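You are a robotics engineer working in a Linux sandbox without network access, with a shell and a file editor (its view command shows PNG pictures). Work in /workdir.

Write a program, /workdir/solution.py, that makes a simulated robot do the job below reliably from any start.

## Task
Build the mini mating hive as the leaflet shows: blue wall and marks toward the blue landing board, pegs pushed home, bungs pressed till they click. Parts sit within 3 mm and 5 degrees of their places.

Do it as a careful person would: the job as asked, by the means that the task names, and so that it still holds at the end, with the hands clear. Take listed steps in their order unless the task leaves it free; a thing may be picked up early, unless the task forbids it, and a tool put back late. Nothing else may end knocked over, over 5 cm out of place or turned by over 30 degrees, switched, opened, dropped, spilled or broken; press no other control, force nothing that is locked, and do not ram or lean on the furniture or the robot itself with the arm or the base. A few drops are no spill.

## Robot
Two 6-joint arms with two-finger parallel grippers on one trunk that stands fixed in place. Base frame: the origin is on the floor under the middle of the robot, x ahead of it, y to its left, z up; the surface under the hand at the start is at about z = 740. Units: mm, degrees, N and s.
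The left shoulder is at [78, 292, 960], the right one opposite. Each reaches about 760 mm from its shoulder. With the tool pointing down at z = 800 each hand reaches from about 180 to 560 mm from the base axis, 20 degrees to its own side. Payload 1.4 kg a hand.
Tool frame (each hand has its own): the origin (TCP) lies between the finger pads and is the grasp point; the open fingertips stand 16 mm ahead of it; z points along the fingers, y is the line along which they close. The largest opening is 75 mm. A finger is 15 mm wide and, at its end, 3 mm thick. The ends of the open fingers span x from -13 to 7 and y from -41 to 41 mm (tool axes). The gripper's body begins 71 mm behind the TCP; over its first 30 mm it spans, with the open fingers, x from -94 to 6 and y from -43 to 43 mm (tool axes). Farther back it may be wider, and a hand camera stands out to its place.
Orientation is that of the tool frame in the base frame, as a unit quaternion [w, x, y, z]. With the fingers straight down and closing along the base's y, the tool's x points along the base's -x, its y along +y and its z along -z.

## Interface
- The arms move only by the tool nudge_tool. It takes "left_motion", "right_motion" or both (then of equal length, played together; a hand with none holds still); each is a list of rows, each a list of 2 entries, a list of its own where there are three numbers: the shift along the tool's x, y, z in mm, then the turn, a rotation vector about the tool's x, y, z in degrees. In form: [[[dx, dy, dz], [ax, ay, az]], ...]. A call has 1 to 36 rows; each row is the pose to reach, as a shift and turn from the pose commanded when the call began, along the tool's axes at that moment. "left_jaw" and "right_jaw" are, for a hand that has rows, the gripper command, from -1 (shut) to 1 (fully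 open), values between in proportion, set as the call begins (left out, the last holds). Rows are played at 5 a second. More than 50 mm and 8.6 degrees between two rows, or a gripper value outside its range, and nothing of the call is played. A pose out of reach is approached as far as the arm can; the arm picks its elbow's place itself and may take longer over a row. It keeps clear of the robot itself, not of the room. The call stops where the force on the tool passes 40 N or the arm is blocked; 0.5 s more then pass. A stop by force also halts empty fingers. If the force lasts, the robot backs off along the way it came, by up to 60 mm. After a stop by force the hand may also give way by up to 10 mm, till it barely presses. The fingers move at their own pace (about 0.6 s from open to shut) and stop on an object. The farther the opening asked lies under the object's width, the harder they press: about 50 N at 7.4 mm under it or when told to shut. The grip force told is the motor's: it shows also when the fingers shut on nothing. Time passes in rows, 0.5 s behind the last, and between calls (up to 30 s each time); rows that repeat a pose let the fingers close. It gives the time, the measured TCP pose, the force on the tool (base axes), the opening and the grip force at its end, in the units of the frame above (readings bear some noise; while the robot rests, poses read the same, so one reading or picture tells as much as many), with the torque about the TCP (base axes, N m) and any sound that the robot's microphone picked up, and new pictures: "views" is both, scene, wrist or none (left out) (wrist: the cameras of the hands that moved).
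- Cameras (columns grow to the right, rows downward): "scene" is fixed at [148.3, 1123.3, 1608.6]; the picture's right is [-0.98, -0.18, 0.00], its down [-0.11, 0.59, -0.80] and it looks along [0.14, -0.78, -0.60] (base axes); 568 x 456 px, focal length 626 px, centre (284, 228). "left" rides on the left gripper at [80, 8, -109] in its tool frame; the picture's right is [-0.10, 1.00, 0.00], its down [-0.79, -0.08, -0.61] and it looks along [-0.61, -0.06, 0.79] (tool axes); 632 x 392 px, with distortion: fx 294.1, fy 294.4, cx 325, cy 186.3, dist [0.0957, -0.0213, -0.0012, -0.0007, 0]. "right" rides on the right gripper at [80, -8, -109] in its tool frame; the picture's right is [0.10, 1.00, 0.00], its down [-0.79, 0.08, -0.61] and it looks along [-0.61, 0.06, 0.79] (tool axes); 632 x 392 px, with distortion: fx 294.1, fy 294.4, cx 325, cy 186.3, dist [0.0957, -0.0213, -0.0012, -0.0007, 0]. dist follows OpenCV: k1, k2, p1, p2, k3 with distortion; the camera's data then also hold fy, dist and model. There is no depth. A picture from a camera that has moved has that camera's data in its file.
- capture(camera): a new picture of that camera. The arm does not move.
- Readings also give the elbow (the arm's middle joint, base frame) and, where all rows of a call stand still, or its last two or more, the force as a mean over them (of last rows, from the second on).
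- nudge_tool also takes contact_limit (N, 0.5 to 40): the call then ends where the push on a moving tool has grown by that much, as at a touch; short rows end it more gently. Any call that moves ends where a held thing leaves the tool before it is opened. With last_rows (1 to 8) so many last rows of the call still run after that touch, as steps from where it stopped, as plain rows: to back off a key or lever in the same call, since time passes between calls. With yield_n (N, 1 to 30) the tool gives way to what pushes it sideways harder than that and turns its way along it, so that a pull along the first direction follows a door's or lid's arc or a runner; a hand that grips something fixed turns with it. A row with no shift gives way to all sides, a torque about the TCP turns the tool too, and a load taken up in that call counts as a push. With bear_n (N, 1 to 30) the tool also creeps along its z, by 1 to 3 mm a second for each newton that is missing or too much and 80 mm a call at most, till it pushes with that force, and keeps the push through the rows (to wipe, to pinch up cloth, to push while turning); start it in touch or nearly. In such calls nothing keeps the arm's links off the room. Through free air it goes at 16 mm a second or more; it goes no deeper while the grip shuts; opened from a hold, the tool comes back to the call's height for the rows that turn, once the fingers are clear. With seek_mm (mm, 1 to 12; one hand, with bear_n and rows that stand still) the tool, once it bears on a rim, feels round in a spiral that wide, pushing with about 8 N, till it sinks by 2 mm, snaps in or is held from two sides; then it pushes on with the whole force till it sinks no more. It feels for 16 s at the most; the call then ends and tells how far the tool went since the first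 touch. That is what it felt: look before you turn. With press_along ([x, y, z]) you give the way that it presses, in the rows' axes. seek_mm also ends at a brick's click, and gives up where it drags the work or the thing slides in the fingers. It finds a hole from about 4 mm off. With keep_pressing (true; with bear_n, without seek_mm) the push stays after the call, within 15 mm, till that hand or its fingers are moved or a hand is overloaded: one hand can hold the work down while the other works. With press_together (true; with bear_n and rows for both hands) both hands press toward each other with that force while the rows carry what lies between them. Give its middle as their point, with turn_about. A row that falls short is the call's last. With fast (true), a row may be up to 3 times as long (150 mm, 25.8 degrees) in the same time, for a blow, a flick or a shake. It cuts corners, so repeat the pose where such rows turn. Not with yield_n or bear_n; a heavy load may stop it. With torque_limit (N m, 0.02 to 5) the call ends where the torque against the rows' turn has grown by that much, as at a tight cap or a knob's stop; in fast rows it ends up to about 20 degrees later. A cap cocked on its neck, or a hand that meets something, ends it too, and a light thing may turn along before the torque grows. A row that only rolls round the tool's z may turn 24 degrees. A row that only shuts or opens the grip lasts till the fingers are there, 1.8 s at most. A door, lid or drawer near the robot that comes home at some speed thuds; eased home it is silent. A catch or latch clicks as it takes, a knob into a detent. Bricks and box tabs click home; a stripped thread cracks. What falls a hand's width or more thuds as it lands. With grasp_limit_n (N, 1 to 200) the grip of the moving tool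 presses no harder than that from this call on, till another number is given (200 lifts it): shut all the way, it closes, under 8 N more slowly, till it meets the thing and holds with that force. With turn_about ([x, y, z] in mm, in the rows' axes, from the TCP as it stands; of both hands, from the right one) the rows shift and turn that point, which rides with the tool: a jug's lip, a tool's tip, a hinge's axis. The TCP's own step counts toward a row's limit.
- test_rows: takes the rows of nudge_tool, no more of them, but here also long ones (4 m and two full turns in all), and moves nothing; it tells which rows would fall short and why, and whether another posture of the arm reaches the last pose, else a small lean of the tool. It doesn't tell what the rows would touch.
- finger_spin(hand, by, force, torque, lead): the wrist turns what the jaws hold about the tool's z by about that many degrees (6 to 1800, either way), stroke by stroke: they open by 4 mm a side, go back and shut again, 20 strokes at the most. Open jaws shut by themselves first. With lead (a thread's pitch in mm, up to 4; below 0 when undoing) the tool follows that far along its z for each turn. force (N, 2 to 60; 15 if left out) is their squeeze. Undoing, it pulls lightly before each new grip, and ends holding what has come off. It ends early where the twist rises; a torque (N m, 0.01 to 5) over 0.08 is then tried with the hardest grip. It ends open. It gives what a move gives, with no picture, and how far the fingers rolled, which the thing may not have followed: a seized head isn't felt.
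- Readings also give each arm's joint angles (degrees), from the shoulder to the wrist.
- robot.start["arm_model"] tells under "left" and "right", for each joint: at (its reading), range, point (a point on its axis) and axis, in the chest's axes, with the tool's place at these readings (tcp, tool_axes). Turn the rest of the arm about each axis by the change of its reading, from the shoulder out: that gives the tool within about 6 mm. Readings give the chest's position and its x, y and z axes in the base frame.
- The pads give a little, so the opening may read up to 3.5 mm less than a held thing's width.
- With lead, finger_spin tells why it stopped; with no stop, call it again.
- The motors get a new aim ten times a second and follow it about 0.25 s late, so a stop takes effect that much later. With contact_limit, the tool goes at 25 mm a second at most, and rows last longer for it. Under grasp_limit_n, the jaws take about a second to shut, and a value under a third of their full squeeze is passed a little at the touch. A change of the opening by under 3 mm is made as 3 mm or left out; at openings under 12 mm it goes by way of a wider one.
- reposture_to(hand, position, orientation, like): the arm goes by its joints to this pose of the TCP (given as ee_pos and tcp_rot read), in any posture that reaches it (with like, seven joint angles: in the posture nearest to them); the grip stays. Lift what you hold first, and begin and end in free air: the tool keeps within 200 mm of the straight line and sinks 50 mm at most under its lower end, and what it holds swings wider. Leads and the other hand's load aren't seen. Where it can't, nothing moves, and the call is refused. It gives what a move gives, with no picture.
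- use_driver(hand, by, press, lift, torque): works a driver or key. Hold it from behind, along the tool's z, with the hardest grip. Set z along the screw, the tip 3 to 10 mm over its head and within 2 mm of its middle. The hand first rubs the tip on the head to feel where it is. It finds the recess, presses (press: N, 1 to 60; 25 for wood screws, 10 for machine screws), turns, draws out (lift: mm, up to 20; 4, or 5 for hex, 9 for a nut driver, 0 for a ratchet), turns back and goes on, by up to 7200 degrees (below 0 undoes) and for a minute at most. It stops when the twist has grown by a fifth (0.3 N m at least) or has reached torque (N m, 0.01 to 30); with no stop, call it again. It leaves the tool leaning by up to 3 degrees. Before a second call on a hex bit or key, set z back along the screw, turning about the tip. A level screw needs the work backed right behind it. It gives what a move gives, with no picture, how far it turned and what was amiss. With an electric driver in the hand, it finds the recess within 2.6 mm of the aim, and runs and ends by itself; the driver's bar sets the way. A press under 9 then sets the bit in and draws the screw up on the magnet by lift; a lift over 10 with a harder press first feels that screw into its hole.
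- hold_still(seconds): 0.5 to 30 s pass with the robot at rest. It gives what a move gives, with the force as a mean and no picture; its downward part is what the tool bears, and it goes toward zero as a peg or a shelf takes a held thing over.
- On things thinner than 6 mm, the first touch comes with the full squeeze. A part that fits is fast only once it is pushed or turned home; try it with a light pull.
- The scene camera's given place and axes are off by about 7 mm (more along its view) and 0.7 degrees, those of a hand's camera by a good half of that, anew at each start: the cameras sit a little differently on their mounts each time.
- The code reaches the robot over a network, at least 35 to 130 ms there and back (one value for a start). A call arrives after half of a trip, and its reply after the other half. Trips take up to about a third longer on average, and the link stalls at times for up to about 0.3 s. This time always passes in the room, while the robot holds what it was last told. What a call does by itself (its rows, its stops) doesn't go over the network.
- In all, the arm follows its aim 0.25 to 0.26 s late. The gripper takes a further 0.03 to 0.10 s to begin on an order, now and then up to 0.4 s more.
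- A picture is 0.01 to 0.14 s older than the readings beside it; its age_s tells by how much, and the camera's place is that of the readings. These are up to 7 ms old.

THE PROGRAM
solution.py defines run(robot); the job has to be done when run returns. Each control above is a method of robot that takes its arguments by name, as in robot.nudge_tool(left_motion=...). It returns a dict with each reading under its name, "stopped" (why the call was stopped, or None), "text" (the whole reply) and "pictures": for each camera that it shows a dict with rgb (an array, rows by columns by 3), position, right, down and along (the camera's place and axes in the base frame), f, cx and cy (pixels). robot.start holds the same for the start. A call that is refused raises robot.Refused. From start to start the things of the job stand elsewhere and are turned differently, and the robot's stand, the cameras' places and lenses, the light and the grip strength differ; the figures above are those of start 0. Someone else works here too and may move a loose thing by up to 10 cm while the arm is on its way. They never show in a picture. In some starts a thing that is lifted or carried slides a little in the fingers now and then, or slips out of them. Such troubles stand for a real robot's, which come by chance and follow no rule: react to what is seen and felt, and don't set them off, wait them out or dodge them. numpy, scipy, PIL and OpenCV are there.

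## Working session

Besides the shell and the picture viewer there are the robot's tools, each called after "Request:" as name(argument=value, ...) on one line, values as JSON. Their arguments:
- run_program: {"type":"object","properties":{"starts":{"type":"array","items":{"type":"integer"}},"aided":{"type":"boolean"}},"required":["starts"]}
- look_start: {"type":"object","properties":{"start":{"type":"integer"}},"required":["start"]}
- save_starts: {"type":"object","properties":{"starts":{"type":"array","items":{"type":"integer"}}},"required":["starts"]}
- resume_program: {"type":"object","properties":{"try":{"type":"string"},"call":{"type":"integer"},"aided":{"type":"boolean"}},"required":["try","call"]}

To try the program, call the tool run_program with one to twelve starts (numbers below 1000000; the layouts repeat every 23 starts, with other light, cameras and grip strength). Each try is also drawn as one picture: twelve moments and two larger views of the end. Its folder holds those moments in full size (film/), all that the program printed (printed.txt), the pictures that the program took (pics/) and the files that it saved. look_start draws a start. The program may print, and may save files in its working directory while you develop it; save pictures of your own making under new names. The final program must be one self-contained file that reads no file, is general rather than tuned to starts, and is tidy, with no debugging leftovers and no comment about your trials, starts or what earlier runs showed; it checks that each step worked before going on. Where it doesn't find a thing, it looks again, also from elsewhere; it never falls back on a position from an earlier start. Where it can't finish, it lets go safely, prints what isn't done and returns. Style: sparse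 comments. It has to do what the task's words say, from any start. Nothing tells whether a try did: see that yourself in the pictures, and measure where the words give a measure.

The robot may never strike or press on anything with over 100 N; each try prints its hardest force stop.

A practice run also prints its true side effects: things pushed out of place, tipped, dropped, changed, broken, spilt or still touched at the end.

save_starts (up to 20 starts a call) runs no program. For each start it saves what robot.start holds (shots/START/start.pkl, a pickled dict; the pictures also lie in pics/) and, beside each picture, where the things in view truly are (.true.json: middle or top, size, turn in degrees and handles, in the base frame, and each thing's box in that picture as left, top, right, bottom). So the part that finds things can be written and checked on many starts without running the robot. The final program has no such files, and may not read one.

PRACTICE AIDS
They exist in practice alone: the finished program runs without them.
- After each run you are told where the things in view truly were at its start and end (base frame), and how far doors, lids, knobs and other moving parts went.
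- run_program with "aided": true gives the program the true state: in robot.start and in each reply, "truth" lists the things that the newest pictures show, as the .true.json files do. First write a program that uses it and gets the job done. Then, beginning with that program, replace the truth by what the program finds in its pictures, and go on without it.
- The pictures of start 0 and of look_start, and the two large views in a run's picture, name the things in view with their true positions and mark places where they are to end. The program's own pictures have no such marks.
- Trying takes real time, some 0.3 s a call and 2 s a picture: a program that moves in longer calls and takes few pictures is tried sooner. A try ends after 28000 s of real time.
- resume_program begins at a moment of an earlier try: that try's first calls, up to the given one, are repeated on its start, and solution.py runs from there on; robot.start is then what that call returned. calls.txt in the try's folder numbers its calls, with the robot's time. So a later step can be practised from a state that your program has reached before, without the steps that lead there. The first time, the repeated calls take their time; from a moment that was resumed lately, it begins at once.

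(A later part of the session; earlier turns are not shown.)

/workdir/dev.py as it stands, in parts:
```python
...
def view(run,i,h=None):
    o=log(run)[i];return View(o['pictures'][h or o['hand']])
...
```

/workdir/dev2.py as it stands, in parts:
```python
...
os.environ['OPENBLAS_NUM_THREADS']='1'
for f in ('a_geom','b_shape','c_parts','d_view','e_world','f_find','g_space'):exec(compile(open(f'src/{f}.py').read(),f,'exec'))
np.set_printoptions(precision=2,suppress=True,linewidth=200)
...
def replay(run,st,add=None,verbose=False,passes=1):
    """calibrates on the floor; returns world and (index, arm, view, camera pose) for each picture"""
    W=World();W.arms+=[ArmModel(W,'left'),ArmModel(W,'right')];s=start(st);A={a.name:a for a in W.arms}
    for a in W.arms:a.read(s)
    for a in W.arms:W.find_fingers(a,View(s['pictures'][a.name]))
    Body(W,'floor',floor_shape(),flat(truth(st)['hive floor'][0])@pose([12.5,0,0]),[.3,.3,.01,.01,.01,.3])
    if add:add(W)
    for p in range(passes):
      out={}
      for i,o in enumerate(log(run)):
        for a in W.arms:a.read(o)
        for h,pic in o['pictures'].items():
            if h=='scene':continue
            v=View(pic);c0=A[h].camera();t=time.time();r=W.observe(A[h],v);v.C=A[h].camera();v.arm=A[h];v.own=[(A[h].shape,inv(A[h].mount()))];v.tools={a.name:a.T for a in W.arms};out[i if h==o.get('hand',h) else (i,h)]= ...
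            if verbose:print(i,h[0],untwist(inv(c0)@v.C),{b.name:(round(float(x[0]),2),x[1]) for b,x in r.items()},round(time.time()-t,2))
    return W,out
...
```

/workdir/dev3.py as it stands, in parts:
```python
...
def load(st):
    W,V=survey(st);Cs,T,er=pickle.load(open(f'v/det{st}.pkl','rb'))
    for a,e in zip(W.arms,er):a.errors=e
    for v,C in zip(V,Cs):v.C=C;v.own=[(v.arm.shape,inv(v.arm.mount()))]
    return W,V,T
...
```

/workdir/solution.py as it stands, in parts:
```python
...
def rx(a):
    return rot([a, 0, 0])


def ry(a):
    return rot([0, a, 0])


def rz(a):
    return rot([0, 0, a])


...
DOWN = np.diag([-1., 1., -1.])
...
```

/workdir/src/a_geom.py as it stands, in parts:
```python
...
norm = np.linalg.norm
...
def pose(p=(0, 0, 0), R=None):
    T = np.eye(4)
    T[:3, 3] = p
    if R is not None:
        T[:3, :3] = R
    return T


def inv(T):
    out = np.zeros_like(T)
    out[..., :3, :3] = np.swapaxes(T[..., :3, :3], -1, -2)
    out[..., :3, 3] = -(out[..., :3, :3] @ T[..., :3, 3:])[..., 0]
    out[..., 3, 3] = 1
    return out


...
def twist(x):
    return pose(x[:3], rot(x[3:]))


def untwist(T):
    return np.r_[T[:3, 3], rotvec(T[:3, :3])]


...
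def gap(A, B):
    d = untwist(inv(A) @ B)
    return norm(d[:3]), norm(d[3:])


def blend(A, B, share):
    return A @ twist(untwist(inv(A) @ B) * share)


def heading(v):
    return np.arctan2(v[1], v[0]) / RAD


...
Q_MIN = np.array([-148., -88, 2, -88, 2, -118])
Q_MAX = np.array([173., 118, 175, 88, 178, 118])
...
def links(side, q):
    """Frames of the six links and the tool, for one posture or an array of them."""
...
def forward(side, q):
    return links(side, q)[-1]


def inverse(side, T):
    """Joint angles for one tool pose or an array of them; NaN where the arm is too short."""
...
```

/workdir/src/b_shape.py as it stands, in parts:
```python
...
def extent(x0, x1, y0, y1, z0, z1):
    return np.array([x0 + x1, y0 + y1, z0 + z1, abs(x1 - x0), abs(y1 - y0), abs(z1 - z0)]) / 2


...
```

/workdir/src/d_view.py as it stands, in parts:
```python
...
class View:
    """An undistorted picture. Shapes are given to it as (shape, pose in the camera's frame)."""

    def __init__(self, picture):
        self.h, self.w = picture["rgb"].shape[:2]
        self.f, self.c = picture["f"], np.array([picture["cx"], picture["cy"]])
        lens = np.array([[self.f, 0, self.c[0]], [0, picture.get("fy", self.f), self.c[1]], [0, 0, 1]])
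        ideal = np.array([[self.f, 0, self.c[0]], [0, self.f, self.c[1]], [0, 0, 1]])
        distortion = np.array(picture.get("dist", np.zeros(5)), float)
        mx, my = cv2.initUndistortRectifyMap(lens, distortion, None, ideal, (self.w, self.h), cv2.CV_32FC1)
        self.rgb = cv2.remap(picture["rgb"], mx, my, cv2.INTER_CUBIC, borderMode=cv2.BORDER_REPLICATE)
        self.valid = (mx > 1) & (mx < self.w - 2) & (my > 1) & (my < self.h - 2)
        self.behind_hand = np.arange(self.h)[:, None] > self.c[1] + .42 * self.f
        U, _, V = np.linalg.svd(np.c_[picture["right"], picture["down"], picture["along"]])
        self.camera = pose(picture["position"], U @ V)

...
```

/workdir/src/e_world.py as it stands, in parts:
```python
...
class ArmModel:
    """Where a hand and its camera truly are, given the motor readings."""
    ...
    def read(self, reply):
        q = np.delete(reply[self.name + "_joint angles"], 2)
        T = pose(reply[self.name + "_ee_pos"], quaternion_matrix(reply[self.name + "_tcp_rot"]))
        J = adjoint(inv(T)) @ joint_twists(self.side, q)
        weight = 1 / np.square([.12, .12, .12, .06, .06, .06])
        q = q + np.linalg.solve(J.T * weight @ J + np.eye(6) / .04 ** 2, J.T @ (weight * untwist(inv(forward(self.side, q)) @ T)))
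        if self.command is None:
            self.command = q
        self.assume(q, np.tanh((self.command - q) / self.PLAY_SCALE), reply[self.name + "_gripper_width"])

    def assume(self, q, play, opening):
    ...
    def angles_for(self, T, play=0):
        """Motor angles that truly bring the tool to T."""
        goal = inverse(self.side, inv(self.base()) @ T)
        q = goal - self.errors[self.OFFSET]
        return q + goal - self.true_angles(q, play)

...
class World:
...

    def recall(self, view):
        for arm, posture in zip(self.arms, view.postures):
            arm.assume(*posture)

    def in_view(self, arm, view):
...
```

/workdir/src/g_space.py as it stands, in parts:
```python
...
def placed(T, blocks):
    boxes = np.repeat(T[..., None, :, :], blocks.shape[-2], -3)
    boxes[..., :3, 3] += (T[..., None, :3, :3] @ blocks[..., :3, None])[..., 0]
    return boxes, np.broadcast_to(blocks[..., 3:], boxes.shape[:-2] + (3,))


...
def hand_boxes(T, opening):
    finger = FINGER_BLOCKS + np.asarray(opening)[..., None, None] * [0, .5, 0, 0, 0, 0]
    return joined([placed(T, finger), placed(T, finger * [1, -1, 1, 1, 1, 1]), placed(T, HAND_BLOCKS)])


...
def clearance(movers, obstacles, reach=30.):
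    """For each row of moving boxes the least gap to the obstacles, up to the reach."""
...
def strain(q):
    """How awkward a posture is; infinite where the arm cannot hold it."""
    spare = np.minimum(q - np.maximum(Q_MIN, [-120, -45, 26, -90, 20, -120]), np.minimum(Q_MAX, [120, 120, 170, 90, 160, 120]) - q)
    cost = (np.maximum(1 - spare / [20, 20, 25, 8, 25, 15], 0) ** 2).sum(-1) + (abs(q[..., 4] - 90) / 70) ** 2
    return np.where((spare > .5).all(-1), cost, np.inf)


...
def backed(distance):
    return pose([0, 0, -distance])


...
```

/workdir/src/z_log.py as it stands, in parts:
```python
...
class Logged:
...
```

```bash
cd /workdir && cat > g7.py <<'EOF'
exec(open('g6.py').read().split("if __name__")[0])
for st in range(23):
    Cs,T,er=pickle.load(open(f'v/det{st}.pkl','rb'));W=World();W.arms+=[ArmModel(W,'left'),ArmModel(W,'right')];rep=[]
    for n,h,zs,xs in(('orange',0,90,60),('long0',0,100,100),('long1',0,100,100),('frame0',1,70,50),('frame1',1,70,50),('frame2',1,70,50),('frame3',1,70,50)):
        h=W.arms[h];r=[]
        for xm in(25,xs):
          for lean in range(0,60,2):
            P=np.array([pose([x,0,zs],rx(lean)@ry(a)@rz(f)@DOWN)@backed(10) for x in np.linspace(-xm,xm,5) for a in range(-45,46,15) for f in(0,180)])
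            q=h.angles_for(T[n]@P);q2=h.angles_for(pose([0,0,35])@T[n]@P)
            if np.isfinite(strain(q)+strain(q2)).any():break
          r.append(lean)
        rep.append(f'{n[0]}{n[-1]} {T[n][0,3]:.0f} {r[0]}/{r[1]}')
    print(st,'floor',np.round(T['floor'][:2,3]),'|',' | '.join(rep),'| y',round(T['long1'][1,3]),round(T['frame3'][1,3]),'lad',np.round(T['ladder'][:2,3]),round(heading(T['ladder'][:3,0])))
EOF
python3 g7.py
```

```text
0 floor [399.  65.] | oe 444 0/0 | l0 476 0/0 | l1 509 0/0 | f0 497 0/0 | f1 535 0/0 | f2 573 0/0 | f3 611 8/6 | y 363 -157 lad [ 498. -422.] -109
1 floor [449. 128.] | oe 492 0/0 | l0 525 0/0 | l1 558 0/0 | f0 563 0/0 | f1 528 0/0 | f2 494 0/0 | f3 459 0/0 | y 474 -117 lad [ 409. -282.] 66
2 floor [447. 120.] | oe 525 0/0 | l0 558 0/0 | l1 591 0/0 | f0 443 0/0 | f1 480 0/0 | f2 518 0/0 | f3 556 0/0 | y 459 -130 lad [ 679. -212.] -178
3 floor [394.  71.] | oe 473 0/0 | l0 505 0/0 | l1 538 0/0 | f0 389 0/0 | f1 421 0/0 | f2 454 0/0 | f3 486 0/0 | y 359 -215 lad [ 461. -337.] 117
4 floor [464.  18.] | oe 536 0/0 | l0 568 0/0 | l1 601 4/2 | f0 527 0/0 | f1 490 0/0 | f2 453 0/0 | f3 416 0/0 | y 344 -215 lad [ 424. -385.] -31
5 floor [478.   3.] | oe 499 0/0 | l0 531 0/0 | l1 564 0/0 | f0 531 0/0 | f1 493 0/0 | f2 455 0/0 | f3 417 0/0 | y 373 -227 lad [ 480. -446.] -52
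6 floor [446.  70.] | oe 529 0/0 | l0 561 2/0 | l1 594 8/6 | f0 546 0/0 | f1 509 0/0 | f2 472 0/0 | f3 435 0/0 | y 367 -184 lad [ 533. -383.] -123
7 floor [511.  20.] | oe 563 0/0 | l0 595 10/8 | l1 627 16/16 | f0 464 0/0 | f1 502 0/0 | f2 540 0/0 | f3 578 0/0 | y 386 -205 lad [ 712. -410.] 169
8 floor [509.  64.] | oe 556 0/0 | l0 588 6/2 | l1 619 14/14 | f0 574 0/0 | f1 536 0/0 | f2 498 0/0 | f3 460 0/0 | y 396 -187 lad [ 648. -331.] -179
9 floor [396.  40.] | oe 438 0/0 | l0 471 0/0 | l1 504 0/0 | f0 539 0/0 | f1 501 0/0 | f2 464 0/0 | f3 426 0/0 | y 339 -203 lad [ 377. -463.] -151
10 floor [435.  15.] | oe 442 0/0 | l0 474 0/0 | l1 507 0/0 | f0 513 0/0 | f1 477 0/0 | f2 440 0/0 | f3 404 0/0 | y 376 -196 lad [ 390. -459.] -117
11 floor [451.  23.] | oe 543 0/0 | l0 575 0/0 | l1 608 6/4 | f0 472 0/0 | f1 510 0/0 | f2 547 0/0 | f3 585 6/4 | y 369 -227 lad [ 444. -379.] -176
12 floor [514.  66.] | oe 550 0/0 | l0 583 6/2 | l1 616 14/14 | f0 503 0/0 | f1 540 0/0 | f2 578 4/4 | f3 615 14/14 | y 417 -172 lad [682.   8.] 105
13 floor [396.  23.] | oe 444 0/0 | l0 477 0/0 | l1 510 0/0 | f0 490 0/0 | f1 452 0/0 | f2 414 0/0 | f3 376 0/0 | y 311 -216 lad [ 661. -299.] -177
14 floor [393. 120.] | oe 446 0/0 | l0 479 0/0 | l1 512 0/0 | f0 487 0/0 | f1 449 0/0 | f2 412 0/0 | f3 374 0/0 | y 435 -100 lad [ 627. -136.] -90
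15 floor [496. 118.] | oe 580 8/8 | l0 612 16/16 | l1 644 24/24 | f0 642 58/58 | f1 604 58/58 | f2 566 0/0 | f3 528 0/0 | y 455 -94 lad [ 515. -317.] 94
16 floor [450. 119.] | oe 538 0/0 | l0 571 0/0 | l1 604 4/2 | f0 464 0/0 | f1 501 0/0 | f2 540 0/0 | f3 578 0/0 | y 431 -136 lad [ 729. -217.] 63
17 floor [498.  19.] | oe 563 0/0 | l0 593 0/0 | l1 623 0/0 | f0 486 0/0 | f1 523 0/0 | f2 562 0/0 | f3 600 6/6 | y 312 -222 lad [ 506. -349.] 29
18 floor [385.  28.] | oe 480 0/0 | l0 511 0/0 | l1 543 0/0 | f0 545 0/0 | f1 509 0/0 | f2 473 0/0 | f3 437 0/0 | y 334 -216 lad [ 461. -386.] 77
19 floor [378. 184.] | oe 459 0/0 | l0 492 0/0 | l1 524 0/0 | f0 403 0/0 | f1 441 0/0 | f2 479 0/0 | f3 517 0/0 | y 516 -52 lad [ 542. -214.] 74
20 floor [395. 126.] | oe 465 0/0 | l0 497 0/0 | l1 528 0/0 | f0 435 0/0 | f1 472 0/0 | f2 509 0/0 | f3 547 0/0 | y 447 -96 lad [ 527. -252.] -90
21 floor [462. 153.] | oe 497 0/0 | l0 530 0/0 | l1 563 0/0 | f0 566 0/0 | f1 529 0/0 | f2 491 0/0 | f3 453 0/0 | y 498 -86 lad [ 398. -330.] 161
22 floor [399.  30.] | oe 452 0/0 | l0 485 0/0 | l1 518 0/0 | f0 515 0/0 | f1 478 0/0 | f2 440 0/0 | f3 403 0/0 | y 340 -210 lad [ 627. -263.] -109
```

```bash
cd /workdir && cat > src/h_hand.py <<'EOF'

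# ---------------------------------------------------------------- moving a hand

class Trouble(Exception):
    """A step did not go as planned."""


class Hand(ArmModel):
    """Joint friction is met by leading the command on long moves and by shaking it slightly on fine ones."""
    USUAL_SAG = np.array([0, -.2, -.25, 0, 0, 0])
    SHAKE = np.array([1, 1, -1, 1, 1, 1])

    def __init__(self, world, name, robot):
        super().__init__(world, name)
        self.robot, self.load, self.sag, self.adrift, self.jaw, self.view = robot, None, self.USUAL_SAG, False, 75., None
        world.arms.append(self)
        self.read(robot.start)

    def read(self, reply):
        super().read(reply)
        self.reply, self.posture = reply, (self.q, self.play, self.opening)

    def take_in(self, reply):
        for hand in self.world.arms:
            hand.read(reply)
        if self.name in reply["pictures"]:
            self.view = View(reply["pictures"][self.name], self, [hand.posture for hand in self.world.arms])

    def friction(self, q):
        return np.array([.5, .0036 * norm(links(self.side, q)[4][:2, 3] - self.origin[:2, 3]), 1.1, .7, .8, .8])

    def nudge(self, rows, opening=None, look=False, **options):
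        if opening is not None:
            self.jaw = options[self.name + "_jaw"] = float(np.clip(opening / 37.5 - 1, -1, 1))
        options[self.name + "_motion"] = [[row[:3].tolist(), row[3:].tolist()] for row in rows]
        self.take_in(self.robot.nudge_tool(**options, **({"views": "wrist"} if look else {})))
        return self.reply["stopped"]

    def send(self, commands, opening=None, look=False):
        commands = np.clip(commands, Q_MIN - 1.5, Q_MAX + 1.5)
        if not np.isfinite(commands).all():
            raise Trouble("a pose is out of reach")
        for first in range(0, len(commands), 36):
            part, start = commands[first:first + 36], inv(forward(self.side, self.command))
            self.command = part[-1]
            stopped = self.nudge([untwist(start @ T) for T in forward(self.side, part)], None if first else opening,
                                 look and first + 36 >= len(commands), fast=True)
            if stopped:
                self.lose_track()
                raise Trouble(f"the {self.name} arm stopped: {stopped}")

    def lose_track(self):
        self.command, self.adrift = self.q, True

    def regain_track(self):
        """Makes the command known again; only in free air."""
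        if self.adrift:
            self.command, self.adrift, name = self.q, False, self.name
            self.take_in(self.robot.reposture_to(hand=name, position=list(self.reply[name + "_ee_pos"]),
                                                 orientation=list(self.reply[name + "_tcp_rot"]), like=list(self.reply[name + "_joint angles"])))

    def follow(self, path, opening=None, look=False):
        commands = []
        for a, b in zip(path, path[1:]):
            shift, turn = gap(forward(self.side, a), forward(self.side, b))
            count = int(max(shift / 36, turn / 8, abs(b - a).max() / 7)) + 3
            lead = self.friction(b) * np.tanh(b - a) + self.sag
            commands += [a + (b - a) * (1 - np.cos(np.pi * k / count)) / 2 + lead for k in range(1, count + 1)]
        self.send(commands + commands[-1:] * (1 + look), opening, look)

    def shake_along(self, Ts, opening=None, look=False, free=True):
        """Goes through these tool poses and settles at the last."""
        q = self.angles_for(np.array([*Ts] + [Ts[-1]] * 7))
        size = np.r_[[2.1] * (len(Ts) + 2), 1.9, 1.6, 1.1, 0, 0] * (-1) ** np.arange(len(q))
        self.send(q + self.sag + size[:, None] * self.friction(q[-1]) * self.SHAKE, opening, look)
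        if free:
            self.sag = np.clip(self.sag + .6 * (q[-1] - self.q), -1.2, 1.2)

    def glide(self, T, opening=None, look=False, free=True, pace=9.):
        shift, turn = gap(self.T, T)
        count = int(max(shift / pace, turn / 3)) + 1
        self.shake_along([blend(self.T, T, (k + 1) / count) for k in range(count)], opening, look, free)

    def set_jaw(self, opening, **options):
        self.nudge([np.zeros(6)] * 3, opening, **options)

    def relax(self):
        self.send([self.q] * 2)

    def feel(self, way, force, width=None):
        """Pushes along a way; with a width it first feels round for an opening."""
        options = dict(bear_n=force, press_along=(self.T[:3, :3].T @ way).tolist(), **({"seek_mm": width} if width else {}))
        stopped = self.nudge([np.zeros(6)] * (2 if width else 12), **options)
        self.lose_track()
        return stopped

    def look(self):
        self.nudge([np.zeros(6)], look=True)
        return self.view
EOF
python3 - <<'EOF'
s=open('src/d_view.py').read()
s=s.replace('''    def __init__(self, picture):
''','''    def __init__(self, picture, arm=None, postures=()):
        self.arm, self.postures = arm, postures
''')
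open('src/d_view.py','w').write(s)
s=open('src/e_world.py').read()
s=s.replace('''    def recall(self, view):
        for arm, posture in zip(self.arms, view.postures):
            arm.assume(*posture)
''','''    def recall(self, view=None):
        """Puts the arms as they were in a view, or as they are now."""
        for k, arm in enumerate(self.arms):
            arm.assume(*(view.postures[k] if view else arm.posture))
''')
open('src/e_world.py','w').write(s)
EOF
cat > src/t8.py <<'EOF'
def ori(yaw=0,pitch=0,lean=0): return rz(yaw)@ry(-pitch)@rx(lean)@DOWN
def run(robot):
    robot=Logged(robot);W=World();L,R=Hand(W,'left',robot),Hand(W,'right',robot)
    def go(h,T,**k): h.follow([h.q,inverse(h.side,T)],**k)
    def probe(h,Tg,name,ob,opening):
        C=forward(h.side,h.command);Ts=[blend(C,Tg,k/36) for k in range(1,37)];rows=[untwist(inv(C)@T) for T in Ts]
        o=robot.test_rows(**{h.name+'_motion':[[r[:3].tolist(),r[3:].tolist()] for r in rows]})
        cl=clearance(hand_boxes(np.array(Ts),opening),ob,99)
        print(name,o['text'][:330],'\n   cl',np.round(cl[2::3]).tolist(),flush=True)
    for name,Rl,Rr,op in(('facing crossed',ori(-60,75)@rz(30),ori(60,75)@rz(60),30),('facing same',ori(-70,75),ori(70,75),20),('v90',ori(-90,45)@rz(-0),ori(90,45)@rz(-90),20),('v90 same',ori(-90,45),ori(90,45),10)):
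        P=np.array([400,0,960.]);Tl,Tr=pose(P,Rl),pose(P,Rr)
        try:
            go(L,Tl@backed(120),opening=op);go(R,Tr@backed(110),opening=op);go(L,Tl);L.glide(Tl)
            ob=hand_boxes(forward(1,L.q),op);print(name,L.q.round(),R.q.round())
            probe(R,Tr@backed(2),name,ob,op)
            for d in(60,45,35,25,18,12,6):
                try:R.glide(Tr@backed(d))
                except Trouble as e:print(d,e,R.reply['text'][:200]);break
                print(d,'cl',clearance(hand_boxes(forward(-1,R.q)[None],op),ob,99).round(1),np.round(untwist(inv(Tr@backed(d))@R.T),1),flush=True)
            robot.capture(camera='scene')
        except Trouble as e:print(name,e)
        R.regain_track();L.regain_track();R.follow([R.q,inverse(-1,Tr@backed(120))]);go(L,Tl@backed(120));go(R,pose([330,-250,1000],ori()));go(L,pose([330,250,1000],ori()))
    plate=placed(np.eye(4),extent(-160,163,-440,440,790,857)[None])
    for yaw,z in((0,930),(0,800),(90,800),(-90,790)):
        go(L,pose([330,250,1000],ori(yaw)));C=forward(1,L.command)
        rows=[untwist(inv(C)@pose([330-6*k,250,z],ori(yaw))) for k in range(30)]
        o=robot.test_rows(left_motion=[[r[:3].tolist(),r[3:].tolist()] for r in rows]);print(yaw,z,o['text'][:330],np.round(clearance(hand_boxes(np.array([C@twist(r) for r in rows]),10),plate,99))[::2].tolist())
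EOF
cat > mk.sh <<'EOF'
#!/bin/bash
cd /workdir; cat src/a_geom.py src/b_shape.py src/c_parts.py src/d_view.py src/e_world.py src/f_find.py src/g_space.py src/h_hand.py $(ls src/[i-m]_*.py 2>/dev/null) src/z_log.py src/$1.py > solution.py; python3 -m py_compile solution.py
EOF
chmod +x mk.sh; ./mk.sh t8; sed -i "s/'g_space'):/'g_space','h_hand'):/" dev2.py; python3 - <<'EOF'
exec(open('dev3.py').read())
def ori(yaw=0,pitch=0,lean=0): return rz(yaw)@ry(-pitch)@rx(lean)@DOWN
for name,Rl,Rr,op in(('facing crossed',ori(-60,75)@rz(30),ori(60,75)@rz(60),30),('facing same',ori(-70,75),ori(70,75),20),('v90',ori(-90,45)@rz(-0),ori(90,45)@rz(-90),20),('v90 same',ori(-90,45),ori(90,45),10)):
    P=np.array([400,0,960.]);print([inverse(s,pose(P,R)@backed(d)).round() for s,R in((1,Rl),(-1,Rr)) for d in(0,120)])
EOF
```

```text
[array([ 36.,   5., 139., -38.,  67., -36.]), array([ 23., -26., 154., -19.,  55., -41.]), array([ 26.,  12., 135., -39.,  58.,  50.]), array([ 11., -13., 149., -24.,  43.,  43.])]
[array([ 29.,   8., 132., -31.,  51., -13.]), array([ 12., -13., 142., -12.,  35., -23.]), array([ 29.,   8., 132., -31.,  51., -13.]), array([ 12., -13., 142., -12.,  35., -23.])]
[array([ 32.,  21.,  90.,  41.,  53., -48.]), array([ 21.,  16.,  77.,  68.,  49., -62.]), array([  32.,   12.,  110.,   31.,   53., -139.]), array([  18.,    4.,   98.,   61.,   48., -155.])]
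[array([ 32.,  21.,  90.,  41.,  53., -48.]), array([ 21.,  16.,  77.,  68.,  49., -62.]), array([ 32.,  21.,  90.,  41.,  53., -48.]), array([ 21.,  16.,  77.,  68.,  49., -62.])]
```

```bash
cd /workdir && ls && wc -l src/*.py && cat mk.sh
```

```text
A.pkl
__pycache__
cal.pkl
cat.py
det.py
dev.py
dev2.py
dev3.py
f1.py
f2.py
f3.py
g1.py
g2.py
g3.py
g4.py
g5.py
g6.py
g7.py
k0.py
m1.py
m10.py
m2.py
m3.py
m4.py
m5.py
m6.py
m7.py
m8.py
m9.py
mk.sh
mont.py
pics
pnp.pkl
runs
shots
small.py
solution.py
src
start0
up.py
v
   169 src/a_geom.py
   118 src/b_shape.py
   107 src/c_param.py
   139 src/c_parts.py
   162 src/d_view.py
   233 src/e_world.py
    37 src/exp.py
   284 src/f_find.py
   177 src/g_space.py
    99 src/h_hand.py
    38 src/kin.py
    29 src/t1.py
    32 src/t2.py
    25 src/t3.py
    46 src/t4.py
    19 src/t5.py
    25 src/t6.py
    18 src/t7.py
    27 src/t8.py
   101 src/vis0.py
    27 src/z_log.py
  1912 total
#!/bin/bash
cd /workdir; cat src/a_geom.py src/b_shape.py src/c_parts.py src/d_view.py src/e_world.py src/f_find.py src/g_space.py src/h_hand.py $(ls src/[i-m]_*.py 2>/dev/null) src/z_log.py src/$1.py > solution.py; python3 -m py_compile solution.py
```

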